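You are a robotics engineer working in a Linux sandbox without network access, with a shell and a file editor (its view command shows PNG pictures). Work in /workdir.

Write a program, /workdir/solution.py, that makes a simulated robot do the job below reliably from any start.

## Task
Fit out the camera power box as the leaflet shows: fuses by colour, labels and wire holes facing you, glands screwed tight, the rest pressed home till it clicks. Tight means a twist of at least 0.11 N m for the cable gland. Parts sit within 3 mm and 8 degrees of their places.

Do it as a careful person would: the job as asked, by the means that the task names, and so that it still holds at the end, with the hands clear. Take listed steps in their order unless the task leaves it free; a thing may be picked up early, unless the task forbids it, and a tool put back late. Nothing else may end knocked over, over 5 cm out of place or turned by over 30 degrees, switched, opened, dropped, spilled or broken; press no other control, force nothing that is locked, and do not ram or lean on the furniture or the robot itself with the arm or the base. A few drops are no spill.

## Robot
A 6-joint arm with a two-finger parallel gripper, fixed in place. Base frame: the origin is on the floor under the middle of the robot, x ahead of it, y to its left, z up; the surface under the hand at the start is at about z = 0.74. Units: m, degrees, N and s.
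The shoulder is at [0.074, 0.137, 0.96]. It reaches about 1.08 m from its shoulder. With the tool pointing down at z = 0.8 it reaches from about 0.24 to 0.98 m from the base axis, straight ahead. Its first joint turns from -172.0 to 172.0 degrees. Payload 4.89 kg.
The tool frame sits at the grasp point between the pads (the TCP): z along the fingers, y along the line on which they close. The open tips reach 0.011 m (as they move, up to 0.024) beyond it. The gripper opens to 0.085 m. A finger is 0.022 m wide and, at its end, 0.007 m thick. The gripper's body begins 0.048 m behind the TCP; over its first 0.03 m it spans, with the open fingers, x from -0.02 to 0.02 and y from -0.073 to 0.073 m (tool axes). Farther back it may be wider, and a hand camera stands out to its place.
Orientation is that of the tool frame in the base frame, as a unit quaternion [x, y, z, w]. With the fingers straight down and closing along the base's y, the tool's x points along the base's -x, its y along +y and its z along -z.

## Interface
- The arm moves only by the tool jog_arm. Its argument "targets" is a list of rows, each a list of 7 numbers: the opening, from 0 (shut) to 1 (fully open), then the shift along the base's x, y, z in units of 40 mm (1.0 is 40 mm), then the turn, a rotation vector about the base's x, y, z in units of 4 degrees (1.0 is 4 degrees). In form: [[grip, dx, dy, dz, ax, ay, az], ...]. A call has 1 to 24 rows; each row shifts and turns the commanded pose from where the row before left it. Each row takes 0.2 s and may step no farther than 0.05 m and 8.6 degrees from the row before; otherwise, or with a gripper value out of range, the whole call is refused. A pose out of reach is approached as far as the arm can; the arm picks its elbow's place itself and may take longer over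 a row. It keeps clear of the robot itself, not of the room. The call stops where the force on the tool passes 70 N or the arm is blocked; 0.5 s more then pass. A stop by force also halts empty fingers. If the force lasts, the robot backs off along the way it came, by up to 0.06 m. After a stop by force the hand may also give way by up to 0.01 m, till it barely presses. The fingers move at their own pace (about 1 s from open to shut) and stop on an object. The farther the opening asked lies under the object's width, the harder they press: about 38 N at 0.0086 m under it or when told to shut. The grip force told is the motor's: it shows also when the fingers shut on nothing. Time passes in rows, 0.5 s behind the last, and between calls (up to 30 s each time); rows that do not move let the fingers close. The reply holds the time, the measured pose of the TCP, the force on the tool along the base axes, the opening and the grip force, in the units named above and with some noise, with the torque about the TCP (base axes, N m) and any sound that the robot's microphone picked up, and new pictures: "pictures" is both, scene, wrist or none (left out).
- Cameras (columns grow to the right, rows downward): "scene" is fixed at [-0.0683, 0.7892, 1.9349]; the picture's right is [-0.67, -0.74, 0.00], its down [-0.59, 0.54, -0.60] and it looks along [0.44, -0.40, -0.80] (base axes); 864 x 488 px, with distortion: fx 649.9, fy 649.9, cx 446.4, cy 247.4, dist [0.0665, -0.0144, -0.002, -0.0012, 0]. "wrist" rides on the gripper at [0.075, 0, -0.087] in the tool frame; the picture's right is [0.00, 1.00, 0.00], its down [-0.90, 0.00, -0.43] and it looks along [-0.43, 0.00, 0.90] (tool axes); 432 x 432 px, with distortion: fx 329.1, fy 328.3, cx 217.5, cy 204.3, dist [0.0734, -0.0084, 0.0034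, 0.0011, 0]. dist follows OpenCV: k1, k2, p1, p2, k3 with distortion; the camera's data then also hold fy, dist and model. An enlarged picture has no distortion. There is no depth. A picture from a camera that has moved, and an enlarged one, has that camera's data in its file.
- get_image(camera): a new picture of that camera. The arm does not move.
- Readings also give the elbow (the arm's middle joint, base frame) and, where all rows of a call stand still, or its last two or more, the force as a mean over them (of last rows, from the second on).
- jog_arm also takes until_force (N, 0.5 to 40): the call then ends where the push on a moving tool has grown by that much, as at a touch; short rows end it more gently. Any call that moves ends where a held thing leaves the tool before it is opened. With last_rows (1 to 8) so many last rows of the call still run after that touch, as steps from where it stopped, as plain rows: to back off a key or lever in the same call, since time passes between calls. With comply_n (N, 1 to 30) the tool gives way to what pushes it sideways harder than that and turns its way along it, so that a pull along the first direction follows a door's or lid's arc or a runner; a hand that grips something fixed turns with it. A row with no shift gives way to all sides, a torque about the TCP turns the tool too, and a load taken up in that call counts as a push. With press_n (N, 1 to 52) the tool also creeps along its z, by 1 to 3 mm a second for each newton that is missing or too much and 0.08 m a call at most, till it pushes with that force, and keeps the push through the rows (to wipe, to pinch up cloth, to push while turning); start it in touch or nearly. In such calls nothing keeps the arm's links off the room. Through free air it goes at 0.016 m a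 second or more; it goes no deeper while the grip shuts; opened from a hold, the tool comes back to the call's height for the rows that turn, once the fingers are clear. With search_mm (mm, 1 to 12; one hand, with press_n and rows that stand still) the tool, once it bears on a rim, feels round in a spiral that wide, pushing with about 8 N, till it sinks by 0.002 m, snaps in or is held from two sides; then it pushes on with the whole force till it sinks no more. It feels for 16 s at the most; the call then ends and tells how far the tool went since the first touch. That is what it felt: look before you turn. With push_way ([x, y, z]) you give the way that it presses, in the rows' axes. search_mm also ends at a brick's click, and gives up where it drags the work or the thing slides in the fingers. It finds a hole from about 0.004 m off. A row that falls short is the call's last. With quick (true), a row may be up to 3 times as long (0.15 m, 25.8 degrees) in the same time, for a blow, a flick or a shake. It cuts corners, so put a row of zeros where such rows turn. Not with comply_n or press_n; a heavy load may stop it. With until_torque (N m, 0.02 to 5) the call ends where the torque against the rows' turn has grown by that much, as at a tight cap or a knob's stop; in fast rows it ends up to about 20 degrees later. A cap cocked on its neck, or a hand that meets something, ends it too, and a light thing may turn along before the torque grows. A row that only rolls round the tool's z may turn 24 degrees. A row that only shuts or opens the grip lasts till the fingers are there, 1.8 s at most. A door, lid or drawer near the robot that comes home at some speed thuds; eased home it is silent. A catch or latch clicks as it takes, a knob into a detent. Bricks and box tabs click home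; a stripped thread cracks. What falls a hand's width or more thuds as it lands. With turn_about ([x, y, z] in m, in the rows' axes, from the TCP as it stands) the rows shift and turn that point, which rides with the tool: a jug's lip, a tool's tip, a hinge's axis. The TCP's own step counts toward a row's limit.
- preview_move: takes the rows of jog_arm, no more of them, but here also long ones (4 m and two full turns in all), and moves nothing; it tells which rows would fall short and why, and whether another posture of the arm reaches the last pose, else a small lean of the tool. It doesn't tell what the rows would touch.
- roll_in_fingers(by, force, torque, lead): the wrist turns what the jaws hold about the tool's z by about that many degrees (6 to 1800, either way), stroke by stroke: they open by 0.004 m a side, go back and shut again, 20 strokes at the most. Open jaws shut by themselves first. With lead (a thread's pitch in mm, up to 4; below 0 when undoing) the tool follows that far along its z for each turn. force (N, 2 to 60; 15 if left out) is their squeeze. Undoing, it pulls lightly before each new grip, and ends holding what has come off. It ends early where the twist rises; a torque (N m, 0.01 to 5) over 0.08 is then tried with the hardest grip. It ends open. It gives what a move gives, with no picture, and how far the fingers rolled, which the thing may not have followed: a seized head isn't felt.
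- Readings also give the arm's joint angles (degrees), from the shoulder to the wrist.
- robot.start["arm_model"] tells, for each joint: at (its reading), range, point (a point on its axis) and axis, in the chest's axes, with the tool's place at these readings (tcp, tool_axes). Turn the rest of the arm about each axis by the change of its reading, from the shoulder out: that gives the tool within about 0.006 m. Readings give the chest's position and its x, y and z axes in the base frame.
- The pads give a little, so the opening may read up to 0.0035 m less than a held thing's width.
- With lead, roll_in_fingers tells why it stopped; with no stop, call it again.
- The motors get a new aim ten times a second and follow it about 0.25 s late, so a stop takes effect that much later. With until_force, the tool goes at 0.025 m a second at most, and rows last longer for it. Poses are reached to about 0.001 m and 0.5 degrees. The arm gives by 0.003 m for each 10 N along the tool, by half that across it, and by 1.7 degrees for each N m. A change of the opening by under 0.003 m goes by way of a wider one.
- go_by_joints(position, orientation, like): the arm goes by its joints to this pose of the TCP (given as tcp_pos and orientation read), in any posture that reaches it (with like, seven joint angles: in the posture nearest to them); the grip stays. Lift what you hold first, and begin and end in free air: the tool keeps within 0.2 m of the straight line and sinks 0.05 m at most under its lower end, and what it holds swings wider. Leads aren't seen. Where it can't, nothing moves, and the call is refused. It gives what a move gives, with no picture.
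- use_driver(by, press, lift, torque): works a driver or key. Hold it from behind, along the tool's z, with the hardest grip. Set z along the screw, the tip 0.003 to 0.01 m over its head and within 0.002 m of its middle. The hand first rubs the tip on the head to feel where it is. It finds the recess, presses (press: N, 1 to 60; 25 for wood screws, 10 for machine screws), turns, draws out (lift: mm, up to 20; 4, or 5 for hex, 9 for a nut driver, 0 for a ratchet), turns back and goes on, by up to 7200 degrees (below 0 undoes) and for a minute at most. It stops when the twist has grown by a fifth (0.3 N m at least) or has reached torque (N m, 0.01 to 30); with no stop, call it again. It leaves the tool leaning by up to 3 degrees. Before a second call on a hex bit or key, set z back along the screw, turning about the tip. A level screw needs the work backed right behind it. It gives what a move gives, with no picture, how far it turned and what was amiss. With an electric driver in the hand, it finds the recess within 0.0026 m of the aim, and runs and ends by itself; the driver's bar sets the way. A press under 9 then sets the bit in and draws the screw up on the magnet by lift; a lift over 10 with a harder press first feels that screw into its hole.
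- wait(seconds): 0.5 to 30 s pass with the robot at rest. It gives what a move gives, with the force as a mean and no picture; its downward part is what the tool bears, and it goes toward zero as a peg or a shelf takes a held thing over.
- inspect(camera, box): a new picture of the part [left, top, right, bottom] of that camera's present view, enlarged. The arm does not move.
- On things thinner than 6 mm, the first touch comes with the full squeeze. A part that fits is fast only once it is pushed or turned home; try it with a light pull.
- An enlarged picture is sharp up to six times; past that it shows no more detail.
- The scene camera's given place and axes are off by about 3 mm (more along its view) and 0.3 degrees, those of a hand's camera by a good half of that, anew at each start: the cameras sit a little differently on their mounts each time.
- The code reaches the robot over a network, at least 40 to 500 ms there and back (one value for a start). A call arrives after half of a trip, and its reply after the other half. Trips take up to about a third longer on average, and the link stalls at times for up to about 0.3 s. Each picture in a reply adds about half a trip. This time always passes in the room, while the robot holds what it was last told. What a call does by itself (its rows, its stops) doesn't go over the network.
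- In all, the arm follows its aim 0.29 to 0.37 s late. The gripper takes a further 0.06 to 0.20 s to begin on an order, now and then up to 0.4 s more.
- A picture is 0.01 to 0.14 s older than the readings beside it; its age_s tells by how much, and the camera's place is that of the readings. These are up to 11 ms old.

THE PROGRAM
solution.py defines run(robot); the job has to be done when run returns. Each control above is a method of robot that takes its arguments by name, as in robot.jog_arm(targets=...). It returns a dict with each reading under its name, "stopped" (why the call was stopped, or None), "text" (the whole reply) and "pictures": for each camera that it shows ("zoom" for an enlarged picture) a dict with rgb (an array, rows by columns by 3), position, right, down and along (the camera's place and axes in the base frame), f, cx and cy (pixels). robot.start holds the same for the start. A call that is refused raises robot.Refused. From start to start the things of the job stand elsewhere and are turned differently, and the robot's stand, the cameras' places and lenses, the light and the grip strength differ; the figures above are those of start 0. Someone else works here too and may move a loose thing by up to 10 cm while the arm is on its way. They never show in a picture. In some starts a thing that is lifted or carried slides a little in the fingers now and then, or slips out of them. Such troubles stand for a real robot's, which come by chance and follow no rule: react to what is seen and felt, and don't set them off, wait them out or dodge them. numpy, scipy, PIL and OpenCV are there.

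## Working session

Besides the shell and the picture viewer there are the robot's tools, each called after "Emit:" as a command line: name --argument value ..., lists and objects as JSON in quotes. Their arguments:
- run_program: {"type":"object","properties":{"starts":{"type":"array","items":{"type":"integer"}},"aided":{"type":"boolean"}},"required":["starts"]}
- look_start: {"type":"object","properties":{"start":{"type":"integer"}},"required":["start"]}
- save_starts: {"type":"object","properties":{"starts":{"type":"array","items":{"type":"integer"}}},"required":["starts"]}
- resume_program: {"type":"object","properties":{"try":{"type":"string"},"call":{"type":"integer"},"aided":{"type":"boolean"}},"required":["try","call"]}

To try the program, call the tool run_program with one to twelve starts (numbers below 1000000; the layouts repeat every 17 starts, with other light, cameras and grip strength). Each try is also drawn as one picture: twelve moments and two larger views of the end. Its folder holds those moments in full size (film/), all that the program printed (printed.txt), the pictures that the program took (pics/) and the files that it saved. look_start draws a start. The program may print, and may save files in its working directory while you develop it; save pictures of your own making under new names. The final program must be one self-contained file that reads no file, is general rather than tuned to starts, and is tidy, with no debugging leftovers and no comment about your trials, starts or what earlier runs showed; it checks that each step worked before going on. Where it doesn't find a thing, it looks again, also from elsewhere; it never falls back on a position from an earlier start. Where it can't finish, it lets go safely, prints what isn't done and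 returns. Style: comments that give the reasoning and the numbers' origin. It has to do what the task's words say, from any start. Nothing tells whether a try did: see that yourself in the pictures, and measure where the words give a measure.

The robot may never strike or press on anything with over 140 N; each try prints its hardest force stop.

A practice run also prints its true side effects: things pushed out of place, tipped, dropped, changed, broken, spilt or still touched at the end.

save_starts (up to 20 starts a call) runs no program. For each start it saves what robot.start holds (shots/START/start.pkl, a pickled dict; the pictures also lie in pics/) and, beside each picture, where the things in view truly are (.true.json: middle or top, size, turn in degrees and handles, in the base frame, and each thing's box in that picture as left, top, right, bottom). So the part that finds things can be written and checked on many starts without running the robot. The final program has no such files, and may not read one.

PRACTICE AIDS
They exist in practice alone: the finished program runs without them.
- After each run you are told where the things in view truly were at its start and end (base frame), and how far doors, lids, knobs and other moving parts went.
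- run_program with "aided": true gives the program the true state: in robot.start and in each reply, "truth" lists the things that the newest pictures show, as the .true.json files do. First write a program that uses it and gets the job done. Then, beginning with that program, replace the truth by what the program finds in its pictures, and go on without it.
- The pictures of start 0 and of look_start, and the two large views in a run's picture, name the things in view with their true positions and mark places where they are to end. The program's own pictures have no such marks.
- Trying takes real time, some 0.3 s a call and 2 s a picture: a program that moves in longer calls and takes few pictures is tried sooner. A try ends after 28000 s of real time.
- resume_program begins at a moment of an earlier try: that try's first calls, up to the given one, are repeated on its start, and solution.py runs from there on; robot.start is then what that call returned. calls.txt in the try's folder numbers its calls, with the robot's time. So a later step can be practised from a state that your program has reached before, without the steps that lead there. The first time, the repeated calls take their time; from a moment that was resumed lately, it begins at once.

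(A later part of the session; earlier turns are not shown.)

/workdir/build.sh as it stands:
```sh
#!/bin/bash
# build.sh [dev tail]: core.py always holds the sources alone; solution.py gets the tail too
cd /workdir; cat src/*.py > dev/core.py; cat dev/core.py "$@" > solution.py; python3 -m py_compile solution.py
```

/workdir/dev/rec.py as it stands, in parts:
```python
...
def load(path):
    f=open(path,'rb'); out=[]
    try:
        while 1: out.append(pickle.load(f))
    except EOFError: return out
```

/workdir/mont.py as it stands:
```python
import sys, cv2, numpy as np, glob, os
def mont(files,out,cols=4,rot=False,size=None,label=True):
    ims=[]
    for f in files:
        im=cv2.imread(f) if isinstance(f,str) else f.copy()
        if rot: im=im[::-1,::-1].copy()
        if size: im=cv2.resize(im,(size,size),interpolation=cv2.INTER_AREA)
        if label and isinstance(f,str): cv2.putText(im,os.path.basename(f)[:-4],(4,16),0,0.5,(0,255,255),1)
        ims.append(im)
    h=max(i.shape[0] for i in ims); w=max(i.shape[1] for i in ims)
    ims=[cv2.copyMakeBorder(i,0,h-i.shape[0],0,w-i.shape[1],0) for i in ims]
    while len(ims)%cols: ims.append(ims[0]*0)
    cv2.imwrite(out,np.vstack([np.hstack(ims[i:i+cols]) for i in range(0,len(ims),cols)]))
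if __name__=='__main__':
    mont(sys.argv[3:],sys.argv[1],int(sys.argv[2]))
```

```bash
cd /workdir && cat src/45_* src/50_*
```

```text
# ---------------------------------------------------------------- the bench

def frame_of(x, y, length, width, wall, top):
    """Four walls round an opening."""
    return ([span(x + side * (length - wall) / 2, y, wall, width, 0, top) for side in (-1, 1)]
            + [span(x, y + side * (width - wall) / 2, length, wall, 0, top) for side in (-1, 1)])


TABLE = (-225, 575, -615, 610, -50, MAT[4])
BOX = span(0, 0, 200, 270, 0, 30)
WALLS = cuboids(*frame_of(0, 0, 200, 270, 3, BOX[5]))
# The holders on the mat: for fuses, terminal blocks, modules and glands.
HOLDERS = ([span(x, y, 22, 8, 0, 8.5) for x, y in FUSE_HOLDERS]
           + [span(-35, y, 13, 20, 0, 8.5) for _, y in FUSE_HOLDERS]
           + [span(30, y, 18, 28, 0, 8.5) for y in (205, 270, 335)]
           + [span(10, y, *size, 0, 8.5) for y in (-290, -340) for size in ((24, 14), (14, 24))])
FIXTURES = cuboids(
    TABLE, MAT, BOARD, *HOLDERS, *frame_of(0, 0, 200, 270, 3, BOX[5]), span(0, 0, 200, 270, 0, 3),
    *frame_of(*TRAY, 103.4, 50, 2.5, 24.4), span(FUSE_X, COLUMNS[2], 24, 128, 0, 13.3),
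    *[span(FUSE_X, y, 21.4, 7.5, 0, 21.2) for y in COLUMNS],
    *[span(TERMINAL_X, y, 10.3, 17.5, 0, 17.3) for y in COLUMNS],
    *[span(MODULE_X, y, 20, 29, 0, 17) for y in (SURGE_Y, *RELAY_YS)],
    *[span(BOSS_X, y, 26, 26, 0, BOSS_TOP) for y in BOSS_YS],
    # The walls, the next table, and the room that the leaning leaflet may take up.
    (-900, 900, -700, -612, -50, 1500), (570, 700, -900, 900, -50, 1500),
    (-400, 575, 610, 1200, -50, 20), (255, 500, -290, 250, -8, 120), (290, 500, -290, 250, 0, 320))
STAND = cuboids((-200, 200, -220, 220, 0, 1060))    # the robot's own, in the base frame
CEILING = 72                                        # no part stands taller; the hand travels above
LAYER = cuboids((-500, 600, -700, 900, -50, CEILING))


class Bench:
    """What is known of the box's place and of the parts."""

    def __init__(self, box):
        self.box, self.parts, self.cloths = box, [], cuboids()

    def point(self, x, y, z):
        return apply(self.box, np.array([x, y, z]) * MM)

    def obstacles(self, *but):
        return np.vstack([placed(self.box, FIXTURES), STAND]
                         + [part.boxes for part in self.parts if part not in but])

    def loose(self, kind=None):
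        return [part for part in self.parts if not part.seated and kind in (None, part.kind)]

    def travel_obstacles(self):
        return np.vstack([placed(self.box, np.vstack([FIXTURES[-5:], LAYER])), STAND])


# ---------------------------------------------------------- getting around

class Pilot(Hand):
    """Brings the hand from place to place above the bench."""

    def __init__(self, robot):
        super().__init__(robot)
        self.bench, self.load = None, cuboids()

    def room(self, tools, enough=15 * MM):
        bodies = self.arm.bodies(tools, np.vstack([fingers(max(self.width, self.opening)), self.load]))
        return clearance(bodies, self.bench.travel_obstacles(), enough)

    def route(self, goal):
        """Poses one row apart that lead to the goal, lifted and drawn in as far as needed."""
        ends = self.arm.stance(np.array([self.tool, goal]))
        needed = np.minimum(self.room(np.array([self.tool, goal])), 0)
        for lift, draw in sorted(grid([0, 0.02, 0.05, 0.1, 0.2, 0.3], [0, 0.08, 0.2]), key=sum):
            vias = ends + [0, -draw, lift, 0, 0, 0]
            stretch = self.arm.upper + self.arm.fore - 5 * MM
            vias[:, 1] = np.clip(vias[:, 1], np.minimum(ends[:, 1], 0.3),
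                                 np.sqrt(stretch ** 2 - vias[:, 2] ** 2))
            tools = self.arm.tool(np.vstack([np.linspace(ends[0], vias[0], 10),
                                             np.linspace(*vias, 60), np.linspace(vias[1], ends[1], 10)]))
            if (self.room(tools) > np.repeat([needed[0], 0, needed[1]], [10, 60, 10]) - 2 * MM).all():
                turns = Rotation.from_matrix(tools[:, :3, :3])
                rows = np.r_[0, np.cumsum(1e-9 + np.maximum(
                    np.linalg.norm(np.diff(tools[:, :3, 3], axis=0), axis=1) / 0.044,
                    np.degrees((turns[1:] * turns[:-1].inv()).magnitude()) / 8.2))]
                stops = np.linspace(0, rows[-1], int(rows[-1]) + 2)[1:]
                places = np.array([np.interp(stops, rows, v) for v in tools[:, :3, 3].T]).T
                return list(pose(places, Slerp(rows, turns)(stops).as_matrix()))
        raise Setback('there is no free way for the hand')

    def travel(self, goal):
        if not self.follow(self.route(goal)):
            raise Setback('the arm stopped on its way')

    def vantages(self, point, distance, pixels, yaw, pitch=0, stubborn=1.0, dislike=None):
        """Poses of one orientation that show the point at each of the pixels.

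        They keep as near to the yaw and pitch as the arm's reach allows, and as
        the cost that `dislike` puts on places of the lens.
        """
        leans = grid(around(48, 8), around(48, 8), around(180, 30)[1:])
        axes = (Rotation.from_rotvec(leans * [1, 1, 0], degrees=True)
                * Rotation.from_rotvec((leans + yaw) * Z, degrees=True)).as_matrix()
        tools = np.stack([self.aimed(point, distance, axes @ turn(Y, pitch) @ DOWN, pixel)
                          for pixel in pixels], 1)
        cost = np.hypot(*leans[:, :2].T) + stubborn * abs(leans[:, 2])
        if dislike:
            cost += sum(dislike(eyes) for eyes in np.swapaxes((tools @ self.mount)[..., :3, 3], 0, 1))
        tools = tools[cost.argsort()]
        for group in tools[self.arm.reaches(tools, 1).all(1)]:
            if self.room(group).min() > 0:
                return sorted(group, key=lambda tool: np.linalg.norm((tool - self.tool)[:3, 3]))
        raise Setback('the camera cannot be brought there')

    def heading(self):
        """The tool's turn about the vertical."""
        return np.degrees(np.arctan2(-self.tool[0, 1], self.tool[1, 1]))

    def above(self, tool, way=Z):
        """The pose from which the tool comes straight in: hand and load clear of every part."""
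        bodies = self.arm.bodies(tool, np.vstack([fingers(min(self.width, self.opening)), self.load]))
        lowest = (bodies[:, 0, 2] - extent(bodies)[:, 2]).min()
        return shifted(tool, way * max(self.bench.point(0, 0, CEILING + 4)[2] - lowest, 0) / way[2])

    def feel(self, tool, force=5.0, stride=5 * MM):
        """Goes straight to the pose, but stops at a touch; True if it touched."""
        return not self.follow([tool], stride, until_force=force)

    def rise(self, way=Z):
        """Draws back gently for 12 mm, then up to the height of travel."""
        self.jog([self.row(way * step * MM) for step in (2, 4, 6)])
        self.follow([self.above(self.tool, way)], 0.025)
```

```bash
cd /workdir && cat src/55_* src/60_* dev/t12.py dev/rec.py dev/ed.py
```

```text
# --------------------------------------------------- finding the box and parts

class Scout:
    """Looks for the box and the parts, and keeps the bench's record of them."""

    def __init__(self, pilot):
        self.pilot, self.fuse_kinds = pilot, []
        if not any(box is not None and self.calibrate(box) for box in map(rough_box, self.overviews())):
            raise Setback('the box was not found')
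        self.bench = pilot.bench
        self.stock = {**STOCK, **Counter(self.fuse_kinds)}

    def overviews(self):
        """The first pictures, then more from on high with the arm swung to either side."""
        pilot = self.pilot
        yield from map(View, pilot.robot.start['pictures'].values())
        for swing in (0, 0.5, -0.5, 1.0):
            high = np.array([swing, 0.35, 0.4, 0, 0, 0])
            pilot.follow(pilot.arm.tool(np.linspace(pilot.arm.stance(pilot.tool), high, 12)))
            for camera in ('wrist', 'scene'):
                yield View(pilot.robot.get_image(camera=camera)['pictures'][camera])

    def calibrate(self, box):
        """Looks at the board's labels from all round; False if the box is not there."""
        pilot, views, boxes = self.pilot, [], []
        bench = pilot.bench = Bench(box)
        # A pure shift tells the camera's roll from the box's turn, turns tell its
        # offsets from the box's, and near and far views tell its offsets from its tilt.
        for yaw, pitch, column, distance in (
                (0, 0, 100, 0.27), (0, 0, 332, 0.27), (80, 0, 216, 0.2), (0, 24, 216, 0.2),
                (0, -22, 216, 0.22), (-80, 0, 216, 0.2), (0, 10, 216, 0.48)):
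            middle = bench.point(-52, COLUMNS[2], BOARD_TOP)
            pilot.travel(pilot.vantages(middle, distance, [(column, 125)], yaw, pitch)[0])
            view = pilot.look(middle, (76 if views else 95) * MM)
            box = locate_labels(view, bench.box, 1 if views else 8)
            if box is not None:
                bench.box, views, boxes = box, views + [view], boxes + [box]
        if len(views) < 5:
            return False
        pilot.correction, bench.box, misfit = calibrate(views, boxes)
        # The mat round the box is the white by which colours are judged.
        wide = pilot.look(window=(0, 0, 432, 432))
        mat = level_grid(bench.box, [-145, -130, -115, 115, 130], around(200, 10), 0).reshape(-1, 3)
        pilot.white = np.median(wide.sample(wide.rgb, mat[None, wide.shows(mat)])[0], 0)
        for view in views:
            view.frame, view.white = view.given @ pilot.correction, pilot.white
        labels = [level_grid(bench.box, LABEL_X + around(4, 1), y + around(9, 1), BOARD_TOP)
                  for y in COLUMNS]
        self.fuse_kinds = [max(FUSES.values(), key=lambda kind: sum(
            view.sample(view.paint(kind.paint), label).mean() for view in views)) for label in labels]
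        return misfit < 0.3 * MM

    def missing(self, kind):
        return self.stock[kind] - sum(part.kind is kind for part in self.bench.parts)

    def screens(self, *but):
        """What may stand between the lens and a part."""
        return np.vstack([placed(self.bench.box, WALLS)]
                         + [part.boxes for part in self.bench.parts if part not in but])

    def look(self, point, radius, *but):
        view = self.pilot.look(point, radius)
        view.blockers = np.vstack([view.hand, self.screens(*but)])
        return view

    def scan(self, points, yaw=0, distance=0.45):
        """Two wide pictures from above each point: the halves of the view beyond the fingers."""
        pilot, views = self.pilot, []
        for point in points:
            with suppress(Setback):
                pilot.travel(pilot.vantages(point, distance, [(216, 117)], yaw, 10)[0])
                views += [pilot.look(window=(left, 0, left + 235, 235)) for left in (0, 197)]
        return views

    def survey(self, again=0):
        """Scans the whole bench; when repeated, from other places."""
        ys = np.array([-390, -130, 130, 390] if again % 2 == 0 else [-500, -260, 0, 260, 500])
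        points = [self.bench.point(x, side * y, 0) for x, side in ((-120, 1), (110, -1)) for y in ys]
        views = self.scan(points, (0, 30, -30)[again % 3])
        self.bench.cloths = cloths(views, self.bench.box)
        self.take_stock(views, 0.45 - 0.08 * min(again, 2))

    def take_stock(self, views, least):
        """Forgets parts that are gone, then measures blots stronger than `least` till none is missing."""
        for part in self.bench.loose():
            shown = [view for view in views if view.shows(apply(part.frame, part.kind.shape.corners)).all()
                     and not behind(part.middle[None], view.eye, self.screens(part))[0]]
            if shown and max(agreement(part.kind, part.frame, [view])[1] for view in shown) < 0.5:
                self.bench.parts.remove(part)
        for kind in self.stock:
            tried = []
            for strength, place, eye in sightings(kind, views, self.bench.box) if self.missing(kind) > 0 else ():
                if strength < least or self.missing(kind) <= 0 or len(tried) > self.stock[kind] + 3:
                    break
                known = np.vstack([cuboids()] + [part.boxes for part in self.bench.parts])
                if not (behind(place[None] - 0.01 * (eye - place), eye, known)[0]
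                        or any(np.linalg.norm(place - other) < kind.shape.radius for other in tried)):
                    tried.append(place)
                    with suppress(Setback):
                        self.measure(kind, place)

    def measure(self, kind, point):
        """Finds the part near the point from pairs of slanting views, and puts it on record."""
        pilot, radius, views, fits = self.pilot, kind.shape.radius, [], []
        distance, column = (0.34, 105) if kind.large else (0.26, 60)
        # Glare can make one fuse look like another, and the red cap shares a fuse's colour.
        alike = [RED_CAP, *FUSES.values()]
        kinds = [other for other in alike if other in self.stock] if kind in alike else [kind]

        def dislike(eyes):
            """Views that something blocks, and views that have been had."""
            samples = point + grid([-0.4, 0.4], [-0.4, 0.4], [0]) * radius
            return (sum(12 * behind(eyes, sample, self.screens()) for sample in samples)
                    + sum(ramp(angle(eyes - point, view.eye - point), 30, 0) * 30 for view in views))

        for _ in range(3):
            for tool in pilot.vantages(point, distance, [(column, 175), (432 - column, 175)],
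                                       pilot.heading(), stubborn=0.1, dislike=dislike):
                pilot.travel(tool)
                views.append(self.look(point, 1.3 * radius + 14 * MM))
            fits = sorted([(*fit, other) for other in kinds for fit in identify(
                other, views, point, self.bench.box, [f[1] for f in fits[:1] if f[2] is other])],
                key=lambda fit: -fit[0])
            if not fits or fits[0][0] < 0.5:
                return None
            merit, frame, kind = fits[0]
            point = apply(frame, kind.shape.middle)
            rival = max([m for m, f, other in fits if other is not kind or kind.apart(f, frame) > 25],
                        default=0)
            log('measure', kind.name, len(views), round(merit, 2), round(merit - rival, 2), apply(inverse(self.bench.box), point) / MM, round(angle(frame[:3, 2], Z)))
            if merit > 0.78 and merit - rival > 0.035:
                break
        if merit < 0.68:
            return None
        part = Part(kind, self.settled(kind, frame, views))
        self.bench.parts = [other for other in self.bench.parts if other.seated
                            or np.linalg.norm(other.middle - point) > 6 * MM] + [part]
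        return part

    def settled(self, kind, frame, views):
        """A part that lies all but flat on the ground lies quite flat."""
        shape = kind.shape
        if kind.folds == 12:        # a cap's roll is free: make its x axis level
            frame = frame @ pose(axes=turn(Z, np.degrees(np.arctan2(-frame[2, 0], frame[2, 1]))))
        up = max(np.vstack([frame[:3, :3].T, -frame[:3, :3].T]), key=lambda axis: axis[2])
        corners = apply(frame, shape.corners)
        if (angle(up, Z) < (1.5 if kind.large else 4.5)
                and (corners[:, 2] - ground(self.bench.box, corners)).min() < 2 * MM):
            frame = turned_about(apply(frame, shape.middle), righting(up)) @ frame
            frame = refine(shape, frame, views, (1, 0.7), belief(frame, (5, 5, 5), (0.01, 0.01, 10)))
        return frame


# --------------------------------------------------------------- planning grips

PAD = 11 * MM          # half a finger's width
SKIM = 0.4 * MM        # how near a fingertip may come to anything


def play(kind):
    """How much wider than the part the fingers open."""
    return (10 if kind.large else 5) * MM


@lru_cache(maxsize=None)
def ways_to_hold(kind):
    """Poses of the tool in the part's frame, with the width held and a cost for a poor hold."""
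    thin = kind.body[4].min() < 3 * MM
    closings = [turn(Z, a) @ X for a in range(0, 360, 30 if kind.round else 90)] + [Z, -Z] * thin
    holds, widths, costs = [], [], []
    for closing in closings:
        middle, half = kind.body[0], kind.body[4].copy()
        endways = abs(closing[2]) > 0.5           # from a fuse's head to the tips of its blades
        if endways:
            middle, half[2], half[0] = kind.shape.middle, kind.shape.middle[2], 7 * MM
        up = Y if endways else Z
        side = cross(closing, up)
        # A round part touches the pads along a line; a strip stands for it.
        width, wide = (2 * half[0], 4 * MM) if kind.round else (2 * abs(closing) @ half, abs(side) @ half)
        if width + play(kind) > OPEN:
            continue
        high, shares = abs(up) @ half, (np.arange(12) - 5.5) / 6
        face = grid(shares * wide, shares * high) @ np.array([side, up])
        for tilt in range(-180, 180, 3 if thin else 5 if kind.large else 10):
            along = -turn(closing, tilt) @ up
            x = cross(closing, along)
            near = (face @ along).min()
            depths = np.arange(3 * MM, min(3 * MM - 2 * near, 31 * MM), (1 if thin else 2) * MM)
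            offsets = grid(around(12 * MM, 1.5 * MM) if thin else around(0.7 * wide + 5 * MM, 4 * MM),
                           near + depths)
            touch = (ramp(PAD - abs(face @ x - offsets[:, :1]), -0.5 * MM, 0.5 * MM)
                     * ramp(offsets[:, 1:] - face @ along, -0.5 * MM, 0.5 * MM))
            area = touch.mean(1) * 4 * wide * high / MM ** 2
            good = area > (200 if kind.large else 14 if thin else 40)
            lopsided = abs(touch[good] @ (face @ side)) / touch[good].sum(1) / MM
            offsets = offsets[good]
            holds.append(pose(middle + (offsets - [0, tip(width)]) @ np.array([x, along]),
                              np.c_[x, closing, along]))
            widths.append(np.full(good.sum(), round(width, 5)))
            costs.append(40 / np.sqrt(area[good]) + (2 if kind.round else 0.3) * lopsided + 4 * endways
                         + 0.03 * (abs(offsets[:, 0]) + offsets[:, 1] - near) / MM)
    return np.concatenate(holds), np.concatenate(widths), np.concatenate(costs)


Grip = namedtuple('Grip', 'cost hold width')
NO_GRIP = Grip(np.inf, None, None)
# A pose of a part with what stands round it (None: an empty table anywhere in
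# reach), and the tool's lean, in degrees, that costs one point there.
Site = namedtuple('Site', 'frame obstacles lean')
Move = namedtuple('Move', 'grip target final')


class Planner:
    """Chooses how to grip a part, and where to set it down first if no grip fits both ends."""

    def __init__(self, arm, bench):
        self.arm, self.bench = arm, bench
        self.shunned = []        # poses of the tool at which something went wrong

    def site(self, part, frame, lean):
        """The slab that the part rests on is left out; the fingers may skim that."""
        lowest = apply(frame, part.kind.shape.corners)[:, 2].min()
        on_mat = lowest > self.bench.box[2, 3] - 2.5 * MM
        return Site(frame, self.bench.obstacles(part)[2 if on_mat else 1:], lean)

    def trouble(self, kind, tools, width, obstacles):
        """A cost for each pose of the tool: infinite if out of reach or in collision."""
        cost = np.full(len(tools), np.inf)
        able = self.arm.reaches(tools, 1) & self.arm.reaches(shifted(tools, 0.09 * Z), 1)
        tools = tools[able]
        bodies = self.arm.bodies(tools, fingers(width + play(kind), width))
        gap = clearance(bodies, obstacles, 3 * MM)
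        cost[able] = (np.where(gap > SKIM, 3 * ramp(gap, 3 * MM, 0) ** 2, np.inf)
                      + 0.1 * abs(self.arm.stance(tools)[:, 5]))
        for tool in self.shunned:
            cost[able] += 3 * ((np.linalg.norm((tools - tool)[:, :3, 3], axis=1) < 8 * MM)
                               & (np.linalg.norm((tools - tool)[:, :3, :3], axis=(1, 2)) < 0.35))
        return cost

    def best_grip(self, kind, *sites, limit=np.inf):
        """The cheapest grip that suits all the sites; the costly checks are made last."""
        holds, widths, cost = ways_to_hold(kind)
        floors = [apply(site.frame, kind.shape.corners)[:, 2].min() + SKIM for site in sites]
        for site, floor in zip(sites, floors):
            x, y, z, height = (site.frame[2] @ holds).T
            lowest = height + tip(widths) * z - PAD * abs(x) - (widths / 2 + 8 * MM) * abs(y)
            cost = cost + np.where((z < -0.3) & (lowest > floor),
                                   (np.degrees(np.arccos(np.clip(-z, -1, 1))) / site.lean) ** 2, np.inf)
        order, best = cost.argsort(), NO_GRIP
        for first in range(0, len(order), 200):
            batch = order[first:first + 200]
            if cost[batch[0]] >= min(best.cost, limit):
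                break
            for width in np.unique(widths[batch]):
                chosen = batch[widths[batch] == width]
                for site, floor in zip(sites, floors):
                    body = placed(site.frame @ holds[chosen], HAND_BODY)
                    chosen = chosen[(body[..., 0, 2] - extent(body)[..., 2]).min(1) > floor]
                    if site.obstacles is not None:
                        cost[chosen] += self.trouble(kind, site.frame @ holds[chosen], width, site.obstacles)
                    chosen = chosen[cost[chosen] < min(best.cost, limit)]
                if len(chosen):
                    k = chosen[cost[chosen].argmin()]
                    best = Grip(cost[k], holds[k], width)
        return best

    @staticmethod
    def rests(kind):
        """The part at rest on an empty table, on each face that will bear it; the best first."""
        ups = [Y, -Y] if kind in FUSES.values() else [Z] if kind.large else [Z, X, -X, Y, -Y]
        frames = [pose(axes=righting(up)) @ pose(-kind.shape.middle) for up in ups]
        return [Site(shifted(frame, -Z * apply(frame, kind.shape.corners)[:, 2].min()), None, 30)
                for frame in frames]

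    def plan(self, part, seat=None):
        """The next move toward the seat, or with no seat just out of the way; None if there is none."""
        kind, here = part.kind, self.site(part, part.frame, 30)
        # A gland is rolled about the tool's axis, so it must be held straight.
        seats = [] if seat is None else [
            self.site(part, seat @ pose(axes=turn(Z, a)), 3 if kind is GLAND else 12)
            for a in range(0, 360, 360 // min(kind.folds, 4))]

        def to_seat(site):
            best = Move(NO_GRIP, None, True)
            for end in seats:
                grip = self.best_grip(kind, site, end, limit=best.grip.cost)
                best = best if grip is NO_GRIP else Move(grip, end.frame, True)
            return best

        direct = to_seat(here)
        if direct.grip.cost < 10:        # no two grips together are cheaper
            return direct
        rests, detours = self.rests(kind), []
        onward = [to_seat(rest).grip for rest in rests]
        for rest, last in zip(rests, onward):
            first = self.best_grip(kind, rest, here, limit=direct.grip.cost)
            detours.append((first.cost + (last.cost if seats else 0) + 1, rest, first, last))
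            if seats and rest is not rests[0] and first is not NO_GRIP:
                second = self.best_grip(kind, rest, rests[0])
                detours.append((first.cost + second.cost + onward[0].cost + 2, rest, first, second))
        for cost, rest, first, second in sorted(detours, key=lambda detour: detour[0]):
            spot = self.free_spot(part, rest, first, second) if cost < direct.grip.cost else None
            if spot is not None:
                return Move(first, spot, False)
        return direct if direct.target is not None else None

    def free_spot(self, part, rest, *grips):
        """The nearest clear, level place where the part can rest with room for the grips."""
        bench, kind = self.bench, part.kind
        margin = kind.shape.radius / MM + 12
        spots = level_grid(bench.box, np.arange(-190, 211, 20), around(540, 20), 0).reshape(-1, 3)
        spots[:, 2] = ground(bench.box, spots)
        spots = spots[within(TABLE, bench.box, spots, margin + 15) & ~within(BOX, bench.box, spots)
                      & (within(MAT, bench.box, spots, margin - 8) | ~within(MAT, bench.box, spots, -margin))]
        obstacles = np.vstack([bench.obstacles(part)[2:], bench.cloths])
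        room = placed(pose(spots), cuboids(span(0, 0, 2 * margin, 2 * margin, 1, 60)))
        spots = spots[clearance(room, obstacles) > 0]
        spots = spots[(np.linalg.norm(spots - part.middle, axis=1)
                       + np.linalg.norm(spots - bench.box[:3, 3], axis=1)).argsort()]
        yaws = np.array([turn(Z, yaw) for yaw in range(0, 360, 30)])
        for first in range(0, len(spots), 30):
            frames = (pose(spots[first:first + 30, None], yaws) @ rest.frame).reshape(-1, 4, 4)
            on_table = ~within(MAT, bench.box, frames[:, :3, 3])
            cost = np.linspace(0, 0.3, len(frames))
            for grip in grips:
                if grip is not NO_GRIP:
                    cost += self.trouble(kind, frames @ grip.hold, grip.width, obstacles)
                    cost[on_table] += self.trouble(kind, frames[on_table] @ grip.hold, grip.width,
                                                   bench.obstacles()[1:2])
            if cost.min() < 1.5:
                return frames[cost.argmin()]
        return None


from ov import *
allf=pickle.load(open('allf.pkl','rb'))
for k in (FUSES['red'],TERMINAL,RELAY,SURGE,COVER,BATTERY,GLAND,RED_CAP): t=time.time(); print(k.name,len(ways_to_hold(k)[0]),round(time.time()-t,2),end='; ')
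print()
for s in STARTS:
    o=dataset(s); b=Bench(o['box']); sc=Scout.__new__(Scout); sc.bench=b; b.cloths=cloths(o['views'],b.box)
    for i,(t,vs) in enumerate(o['closeups']):
        k=KIND[t['name']]; f=allf[s,i]
        if k is RED_CAP and f[2,2]<0: f=f@turned_about(k.shape.middle,turn(X,180))
        b.parts.append(Part(k,sc.settled(k,f,vs)))
    pl=Planner(Arm(pickle.load(open(f'../shots/{s}/start.pkl','rb'))),b); t0=time.time(); out=[]
    jobs=[(FUSES[c],(FUSE_X,y,14.7)) for c,y in zip('purple orange red purple pink'.split(),COLUMNS[::-1])]+[(COVER,(FUSE_X,54,9.3))]+[(TERMINAL,(TERMINAL_X,y,10.5)) for y in COLUMNS[::-1]]+[(RELAY,(42,y,10.2)) for y in RELAY_YS]+[(SURGE,(42,6.5,10.2)),(BATTERY,(*TRAY,3)),(RED_CAP,(TRAY[0]+33,TRAY[1],55))]
    for k,p in jobs:
        seat=b.box@pose(np.array(p)*MM); part=b.loose(k)[0]; txt=k.name.split()[-1][:3]
        for n in range(4):
            m=pl.plan(part,seat)
            if m is None: txt+=' NONE'; break
            txt+=' %.0f/%.0f(%.0f)'%(angle((part.frame@m.grip.hold)[:3,2],-Z),angle((m.target@m.grip.hold)[:3,2],-Z),m.grip.cost); part.frame=m.target
            if m.final: break
        part.frame=seat; part.seated=True
        if n or m is None or m.grip.cost>6.5: out.append(txt)
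    print(s,len(b.cloths),' | '.join(out),round(time.time()-t0,1))
"dev: records all calls, replies and pictures of a try"
import pickle, cv2, time, numpy as np
class Rec:
    def __init__(s,robot):
        s._r=robot; s.start=robot.start; s.Refused=robot.Refused; s.n=0; s.f=open('log.txt','w',buffering=1); s.p=open('rec.pkl','wb'); s.truth={}; s.last=None
        pickle.dump(('start',{},robot.start),s.p)
    def log(s,*a): print(*a,file=s.f)
    def __getattr__(s,name):
        def call(**k):
            r=getattr(s._r,name)(**k); s.n+=1; s.last=r
            pickle.dump((name,k,r),s.p); s.p.flush()
            if 'tcp_pos' in r and name not in('inspect','get_image'):
                extra=[l for l in r['text'].split('\n') if l and not l.startswith(('time_s','tcp_pos','orientation','force:','torque:','width','grip_force','joint angles','elbow','chest','joints allow','truth','mean force'))]
                o={a:(np.round(b,2).tolist()) for a,b in k.items() if a!='targets'}
                if 'targets' in k: o['rows']=len(k['targets']); o['d']=(np.sum(k['targets'],0)[1:4]*40).round(1).tolist()
                s.log(f"  #{s.n} {name} t={r['time_s']} {o} p={np.round(np.array(r['tcp_pos'])*1e3,1).tolist()} F={r.get('mean force',r['force'])} w={r['width']*1e3:.1f} g={r['grip_force']} {r['stopped'] or ''} {extra or ''}")
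            return r
        return call
def load(path):
    f=open(path,'rb'); out=[]
    try:
        while 1: out.append(pickle.load(f))
    except EOFError: return out
def sub(path,*pairs):
    path='/workdir/src/'+[f for f in __import__('os').listdir('/workdir/src') if path in f][0]
    s=open(path).read()
    for a,b in zip(pairs[::2],pairs[1::2]):
        if isinstance(a,tuple):
            i=s.index(a[0]); j=s.index(a[1],i) if a[1] else len(s); s=s[:i]+b+s[j:]
        else:
            assert s.count(a)==1,(path,a,s.count(a)); s=s.replace(a,b)
    open(path,'w').write(s)
```

```bash
cd /workdir && export OMP_NUM_THREADS=1 OPENBLAS_NUM_THREADS=1 && sed -i 's/thin = kind.body\[4\].min() < 3 \* MM/thin = kind in FUSES.values()/' src/60_plan.py && ./build.sh && cd dev && time python3 t12.py; cat ov.py
```

```text
red fuse 156604 0.26; terminal block 6720 0.02; relay 13996 0.02; surge guard 14128 0.02; fuse cover 14176 0.04; battery 16796 0.04; gland 14016 0.05; red cap 11472 0.05; 
0 108 fus 0/0(6) 60/30(20) | fus 0/0(10) 60/30(21) | fus 0/0(6) 60/30(20) | fus 15/15(8) 60/30(20) | fus 0/0(6) 60/30(20) | blo 0/0(3) 40/50(9) 0/0(4) 2.7
1 110 fus 60/30(22) | fus 0/0(13) 60/30(20) | fus 0/0(6) 60/30(21) | fus 0/0(9) 60/30(20) | blo 20/20(9) | rel 30/60(8) 0/0(3) 1.4
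2 109 fus 0/0(6) 60/30(20) | fus 0/0(6) 60/30(20) | fus 3/3(10) 60/30(21) | fus 60/30(20) | fus 54/36(25) | blo 37/0(8) | blo 29/50(9) 50/40(9) 0/0(4) | bat 0/0(3) 0/0(3) 1.8
3 113 fus 0/0(6) 60/30(20) | fus 0/0(9) 60/30(20) | fus 0/0(6) 60/30(20) | fus 60/30(21) | rel 0/0(4) 40/50(8) 0/0(3) | gua 30/60(9) 0/0(3) 1.7
4 115 fus 0/0(9) 60/30(20) | fus 51/39(25) | fus 0/0(6) 60/30(21) | fus 0/0(6) 60/30(20) | fus 0/0(6) 60/30(21) 1.6
5 108 fus 0/0(6) 60/30(20) | fus 60/30(21) | fus 0/0(11) 60/30(20) | fus 0/0(10) 60/30(20) | fus NONE | rel 0/0(3) 50/40(8) 0/0(3) | bat 0/0(3) 0/0(3) 1.6
6 144 fus 30/30(15) 60/30(20) | fus 6/6(10) 60/30(21) | fus 0/0(7) 60/30(21) | fus 18/18(10) 60/30(21) | fus NONE | cov 30/30(18) | rel NONE | bat 11/0(3) 0/0(3) 1.7
7 118 fus 0/0(9) 60/30(20) | fus 27/27(17) 60/30(20) | fus 13/12(8) 60/30(21) | fus 60/30(21) | cov 20/20(8) 1.4
8 119 fus 0/0(6) 60/30(20) | fus 0/0(8) 60/30(21) | fus 57/33(22) | fus 60/30(20) | rel 30/30(5) 0/0(3) | rel 20/20(7) 1.2
9 134 fus 0/0(6) 60/30(20) | fus 0/0(6) 60/30(20) | fus 0/0(9) 60/30(20) | fus 0/0(9) 60/30(20) | fus 0/0(6) 60/30(20) 1.7
10 99 fus 15/6(9) 60/30(20) | fus 57/33(21) | fus 48/48(18) 60/30(20) | fus 60/30(21) | fus 60/30(21) | rel 10/10(3) 50/40(8) 0/0(3) | bat 0/0(3) 0/0(3) 1.5
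12 119 fus 60/30(21) | fus 60/30(20) | fus 0/0(10) 60/30(20) | fus 0/0(6) 60/30(20) | fus 54/36(23) | blo 20/20(8) | rel 30/60(10) 0/0(3) | rel 40/50(8) 0/0(3) 1.4
15 122 fus 0/0(6) 60/30(20) | fus 12/12(11) 60/30(20) | fus 0/0(6) 60/30(20) | fus 18/18(13) 60/30(20) | fus 15/15(12) 60/30(20) | cov 30/30(18) | blo 30/30(7) 0/0(4) 1.9
from core import *
import pickle,sys,time
sys.path.insert(0,'/workdir')
from mont import mont
np.set_printoptions(precision=2,suppress=True,linewidth=200)
def overlay(view,items,scale=1,gain=1.0):
    im=np.clip(view.rgb*gain,0,255).astype(np.uint8)[:,:,::-1].copy()
    if scale!=1: im=cv2.resize(im,None,fx=scale,fy=scale,interpolation=cv2.INTER_CUBIC)
    for k,(shape,frame) in enumerate(items):
        p,_,c=shape.seen_edges(apply(inverse(frame),view.eye)); p=apply(frame,p); ok=view.shows(p)
        for (u,v),o in zip((view.project(p)+.5)*scale-.5,ok):
            if o and abs(u)<5000 and abs(v)<5000: cv2.circle(im,(int(round(u*8)),int(round(v*8))),8,[(0,255,255),(255,0,255),(255,255,0)][k%3],-1,cv2.LINE_AA,3)
    return im
import glob
def dataset(s):
    o=pickle.load(open(glob.glob(f'/workdir/runs/00[56]_start{s}/out.pkl')[0],'rb'))
    o['views']=[View(p,o['corr'],h) for p,h in o['survey']]
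    o['closeups']=[(t,[View(p,o['corr'],h) for p,h in vs]) for t,vs in o['close']]
    mat=apply(o['box'],grid([-130,-115,115,130],np.arange(-150,151,10),[0])*MM)
    w=np.median(np.vstack([v.sample(v.rgb,mat[None])[0][v.shows(mat)] for v in o['views']]),0); o['white']=w
    for v in o['views']+[v for t,vs in o['closeups'] for v in vs]: v.white=np.float32(w)
    return o
STARTS=(0,1,2,3,4,5,6,7,8,9,10,12,15)

COL=dict(purple=(200,0,130),pink=(200,150,255),red=(0,0,255),orange=(0,128,255),yellow=(0,255,255),green=(0,200,0),blue=(255,60,0),black=(90,90,90),grey=(255,255,200))
def paints(v): return np.uint8(np.clip(sum(v.paint(n)[...,None]*c for n,c in COL.items()),0,255))
KIND={'standby battery':BATTERY,'green terminal block':TERMINAL,'plug-in relay':RELAY,'surge guard':SURGE,'fuse cover':COVER,'red terminal cap':RED_CAP,'grey terminal cap':GREY_CAP,'cable gland':GLAND,**{c+' blade fuse':k for c,k in FUSES.items()}}
def differs(kind,a,b):
    if kind.round: return angle(a[:3,2],b[:3,2])
    return min(np.linalg.norm(turn_between(a,b@pose(axes=turn(Z,360/kind.folds*k)))) for k in range(kind.folds))
real	0m28.691s
user	0m27.881s
sys	0m0.800s
```

View /workdir/start0/pics/000_scene.png

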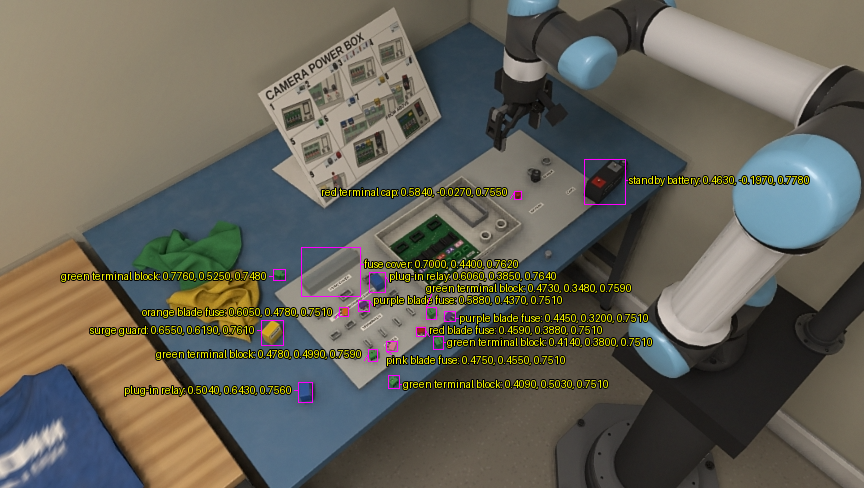

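```bash
cd /workdir/dev && cat tail_survey.py && python3 -c "
from rec import load
import glob
R=load(glob.glob('../runs/006_start*/rec.pkl')[0])
seen=set()
for n,k,r in R:
    key=(n,tuple(r.keys()))
    if key not in seen: seen.add(key); print(key); print(r['text'][:900]); print()
"; cat ../mont.py
```

```text
def run(robot):
    import sys,pickle; sys.path.insert(0,'/workdir/dev'); from rec import Rec
    np.set_printoptions(precision=2,suppress=True,linewidth=200)
    robot=Rec(robot); p=Pilot(robot); out=dict(survey=[],close=[])
    box=next(b for b in (rough_box(View(robot.start['pictures'][c])) for c in ('scene','wrist')) if b is not None)
    ok=p.calibrate(box); print(ok,p.correction[:3,3]*1e3,turn_between(np.eye(4),p.correction),p.bench.box[:3,3]*1e3,turn_between(np.eye(4),p.bench.box)[2].round(2))
    out.update(corr=p.correction,box=p.bench.box); T=[]
    def keep(v): return robot.last['pictures']['zoom'],v.hand
    for x,y in [(-120,y) for y in (-390,-130,130,390)]+[(110,y) for y in (390,130,-130,-390)]:
        try: p.travel(p.vantages(p.bench.point(x,y,0),.45,[(216,117)],0,10,1)[0])
        except Setback as e: print(x,y,e); continue
        for w in ([0,0,235,235],[197,0,432,235]):
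            out['survey'].append(keep(p.look(window=w)))
            for t in robot.last.get('truth') or []:
                if not any(u['name']==t['name'] and np.linalg.norm(np.subtract(u['centre'],t['centre']))<.004 for u in T): T.append(t)
    out['truth']=T
    for t in sorted(T,key=lambda t:t['centre'][1]):
        if max(t['size'])>.14: continue
        c=np.array(t['centre']); vs=[]
        try:
            g=p.vantages(c,.26,[(60,175),(372,175)],0)
            for tool in sorted(g,key=lambda g:np.linalg.norm(g[:3,3]-p.tool[:3,3])):
                p.travel(tool); vs.append(keep(p.look(c,np.linalg.norm(t['size'])/2+.014)))
        except Setback as e: print(t['name'],e)
        out['close'].append((t,vs))
    pickle.dump(out,open('out.pkl','wb'))
('start', ('stopped', 'text', 'time_s', 'tcp_pos', 'orientation', 'force', 'torque', 'width', 'grip_force', 'joint angles', 'elbow', 'chest position', 'chest axes', 'truth', 'pictures', 'arm_model'))
time_s: 0.0
tcp_pos: [0.4663, 0.3632, 1.0111]
orientation: [0.0, 1.0, 0.0, 0.0]
force: [0.4, 0.0, -0.3]
torque: [0.02, -0.03, -0.01]
width: 0.0852
grip_force: 0.0
joint angles: [27.6, 7.8, 0.0, 101.2, 109.1, 90.0, 27.6]
elbow: [0.1099, 0.0328, 1.3813]
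chest position: [0.0, 0.0001, 0.9601]
chest axes: [[1.0, 0.0, 0.0], [0.0, 1.0, 0.0], [0.0, 0.0, 1.0]]

('get_image', ('stopped', 'text', 'taken', 'truth', 'pictures'))
taken

('jog_arm', ('stopped', 'text', 'time_s', 'tcp_pos', 'orientation', 'force', 'torque', 'width', 'grip_force', 'joint angles', 'elbow', "joints allow a turn about the tool's z of", 'chest position', 'chest axes', 'truth', 'pictures'))
time_s: 3.5
tcp_pos: [0.6292, 0.2743, 0.9194]
orientation: [0.0, 1.0, 0.0, 0.0]
force: [0.4, -0.2, 0.0]
torque: [0.01, -0.03, -0.03]
width: 0.0852
grip_force: 0.1
joint angles: [13.5, 24.0, 0.0, 94.5, 118.5, 90.0, 13.5]
elbow: [0.2257, 0.0482, 1.3493]
joints allow a turn about the tool's z of: [160.0, -180.0]
chest position: [0.0, 0.0001, 0.9601]
chest axes: [[1.0, 0.0, 0.0], [0.0, 1.0, 0.0], [0.0, 0.0, 1.0]]

('inspect', ('stopped', 'text', '1.74 times; it has an f, cx and cy of its own', 'truth', 'pictures'))
1.74 times; it has an f, cx and cy of its own

('inspect', ('stopped', 'text', '2.15 times; it has an f, cx and cy of its own', 'truth', 'pictures'))
2.15 times; it has an f, cx and cy of its own

('inspect', ('stopped', 'text', '1.64 times; it has an f, cx and cy of its own', 'truth', 'pictures'))
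1.64 times; it has an f, cx and cy of its own

('inspect', ('stopped', 'text', '1.62 times; it has an f, cx and cy of its own', 'truth', 'pictures'))
1.62 times; it has an f, cx and cy of its own

('inspect', ('stopped', 'text', '1.71 times; it has an f, cx and cy of its own', 'truth', 'pictures'))
1.71 times; it has an f, cx and cy of its own

('inspect', ('stopped', 'text', '4.01 times; it has an f, cx and cy of its own', 'truth', 'pictures'))
4.01 times; it has an f, cx and cy of its own

('inspect', ('stopped', 'text', '1.63 times; it has an f, cx and cy of its own', 'truth', 'pictures'))
1.63 times; it has an f, cx and cy of its own

('inspect', ('stopped', 'text', '1.86 times; it has an f, cx and cy of its own', 'truth', 'pictures'))
1.86 times; it has an f, cx and cy of its own

('inspect', ('stopped', 'text', '1.60 times; it has an f, cx and cy of its own', 'truth', 'pictures'))
1.60 times; it has an f, cx and cy of its own

('inspect', ('stopped', 'text', '1.87 times; it has an f, cx and cy of its own', 'truth', 'pictures'))
1.87 times; it has an f, cx and cy of its own

('inspect', ('stopped', 'text', '5.73 times; it has an f, cx and cy of its own', 'truth', 'pictures'))
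5.73 times; it has an f, cx and cy of its own

('inspect', ('stopped', 'text', '5.81 times; it has an f, cx and cy of its own', 'truth', 'pictures'))
5.81 times; it has an f, cx and cy of its own

('inspect', ('stopped', 'text', '2.06 times; it has an f, cx and cy of its own', 'truth', 'pictures'))
2.06 times; it has an f, cx and cy of its own

('inspect', ('stopped', 'text', '3.99 times; it has an f, cx and cy of its own', 'truth', 'pictures'))
3.99 times; it has an f, cx and cy of its own

('inspect', ('stopped', 'text', '4.06 times; it has an f, cx and cy of its own', 'truth', 'pictures'))
4.06 times; it has an f, cx and cy of its own

('inspect', ('stopped', 'text', '4.10 times; it has an f, cx and cy of its own', 'truth', 'pictures'))
4.10 times; it has an f, cx and cy of its own

('inspect', ('stopped', 'text', '5.59 times; it has an f, cx and cy of its own', 'truth', 'pictures'))
5.59 times; it has an f, cx and cy of its own

('inspect', ('stopped', 'text', '5.58 times; it has an f, cx and cy of its own', 'truth', 'pictures'))
5.58 times; it has an f, cx and cy of its own

('inspect', ('stopped', 'text', '5.24 times; it has an f, cx and cy of its own', 'truth', 'pictures'))
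5.24 times; it has an f, cx and cy of its own

('inspect', ('stopped', 'text', '5.37 times; it has an f, cx and cy of its own', 'truth', 'pictures'))
5.37 times; it has an f, cx and cy of its own

('inspect', ('stopped', 'text', '4.11 times; it has an f, cx and cy of its own', 'truth', 'pictures'))
4.11 times; it has an f, cx and cy of its own

('inspect', ('stopped', 'text', '4.02 times; it has an f, cx and cy of its own', 'truth', 'pictures'))
4.02 times; it has an f, cx and cy of its own

('inspect', ('stopped', 'text', '5.65 times; it has an f, cx and cy of its own', 'truth', 'pictures'))
5.65 times; it has an f, cx and cy of its own

('inspect', ('stopped', 'text', '5.66 times; it has an f, cx and cy of its own', 'truth', 'pictures'))
5.66 times; it has an f, cx and cy of its own

('inspect', ('stopped', 'text', '5.25 times; it has an f, cx and cy of its own', 'truth', 'pictures'))
5.25 times; it has an f, cx and cy of its own

('inspect', ('stopped', 'text', '5.31 times; it has an f, cx and cy of its own', 'truth', 'pictures'))
5.31 times; it has an f, cx and cy of its own

('inspect', ('stopped', 'text', '1.85 times; it has an f, cx and cy of its own', 'truth', 'pictures'))
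1.85 times; it has an f, cx and cy of its own

('inspect', ('stopped', 'text', '5.30 times; it has an f, cx and cy of its own', 'truth', 'pictures'))
5.30 times; it has an f, cx and cy of its own

('inspect', ('stopped', 'text', '3.56 times; it has an f, cx and cy of its own', 'truth', 'pictures'))
3.56 times; it has an f, cx and cy of its own

import sys, cv2, numpy as np, glob, os
def mont(files,out,cols=4,rot=False,size=None,label=True):
    ims=[]
    for f in files:
        im=cv2.imread(f) if isinstance(f,str) else f.copy()
        if rot: im=im[::-1,::-1].copy()
        if size: im=cv2.resize(im,(size,size),interpolation=cv2.INTER_AREA)
        if label and isinstance(f,str): cv2.putText(im,os.path.basename(f)[:-4],(4,16),0,0.5,(0,255,255),1)
        ims.append(im)
    h=max(i.shape[0] for i in ims); w=max(i.shape[1] for i in ims)
    ims=[cv2.copyMakeBorder(i,0,h-i.shape[0],0,w-i.shape[1],0) for i in ims]
    while len(ims)%cols: ims.append(ims[0]*0)
    cv2.imwrite(out,np.vstack([np.hstack(ims[i:i+cols]) for i in range(0,len(ims),cols)]))
if __name__=='__main__':
    mont(sys.argv[3:],sys.argv[1],int(sys.argv[2]))
```

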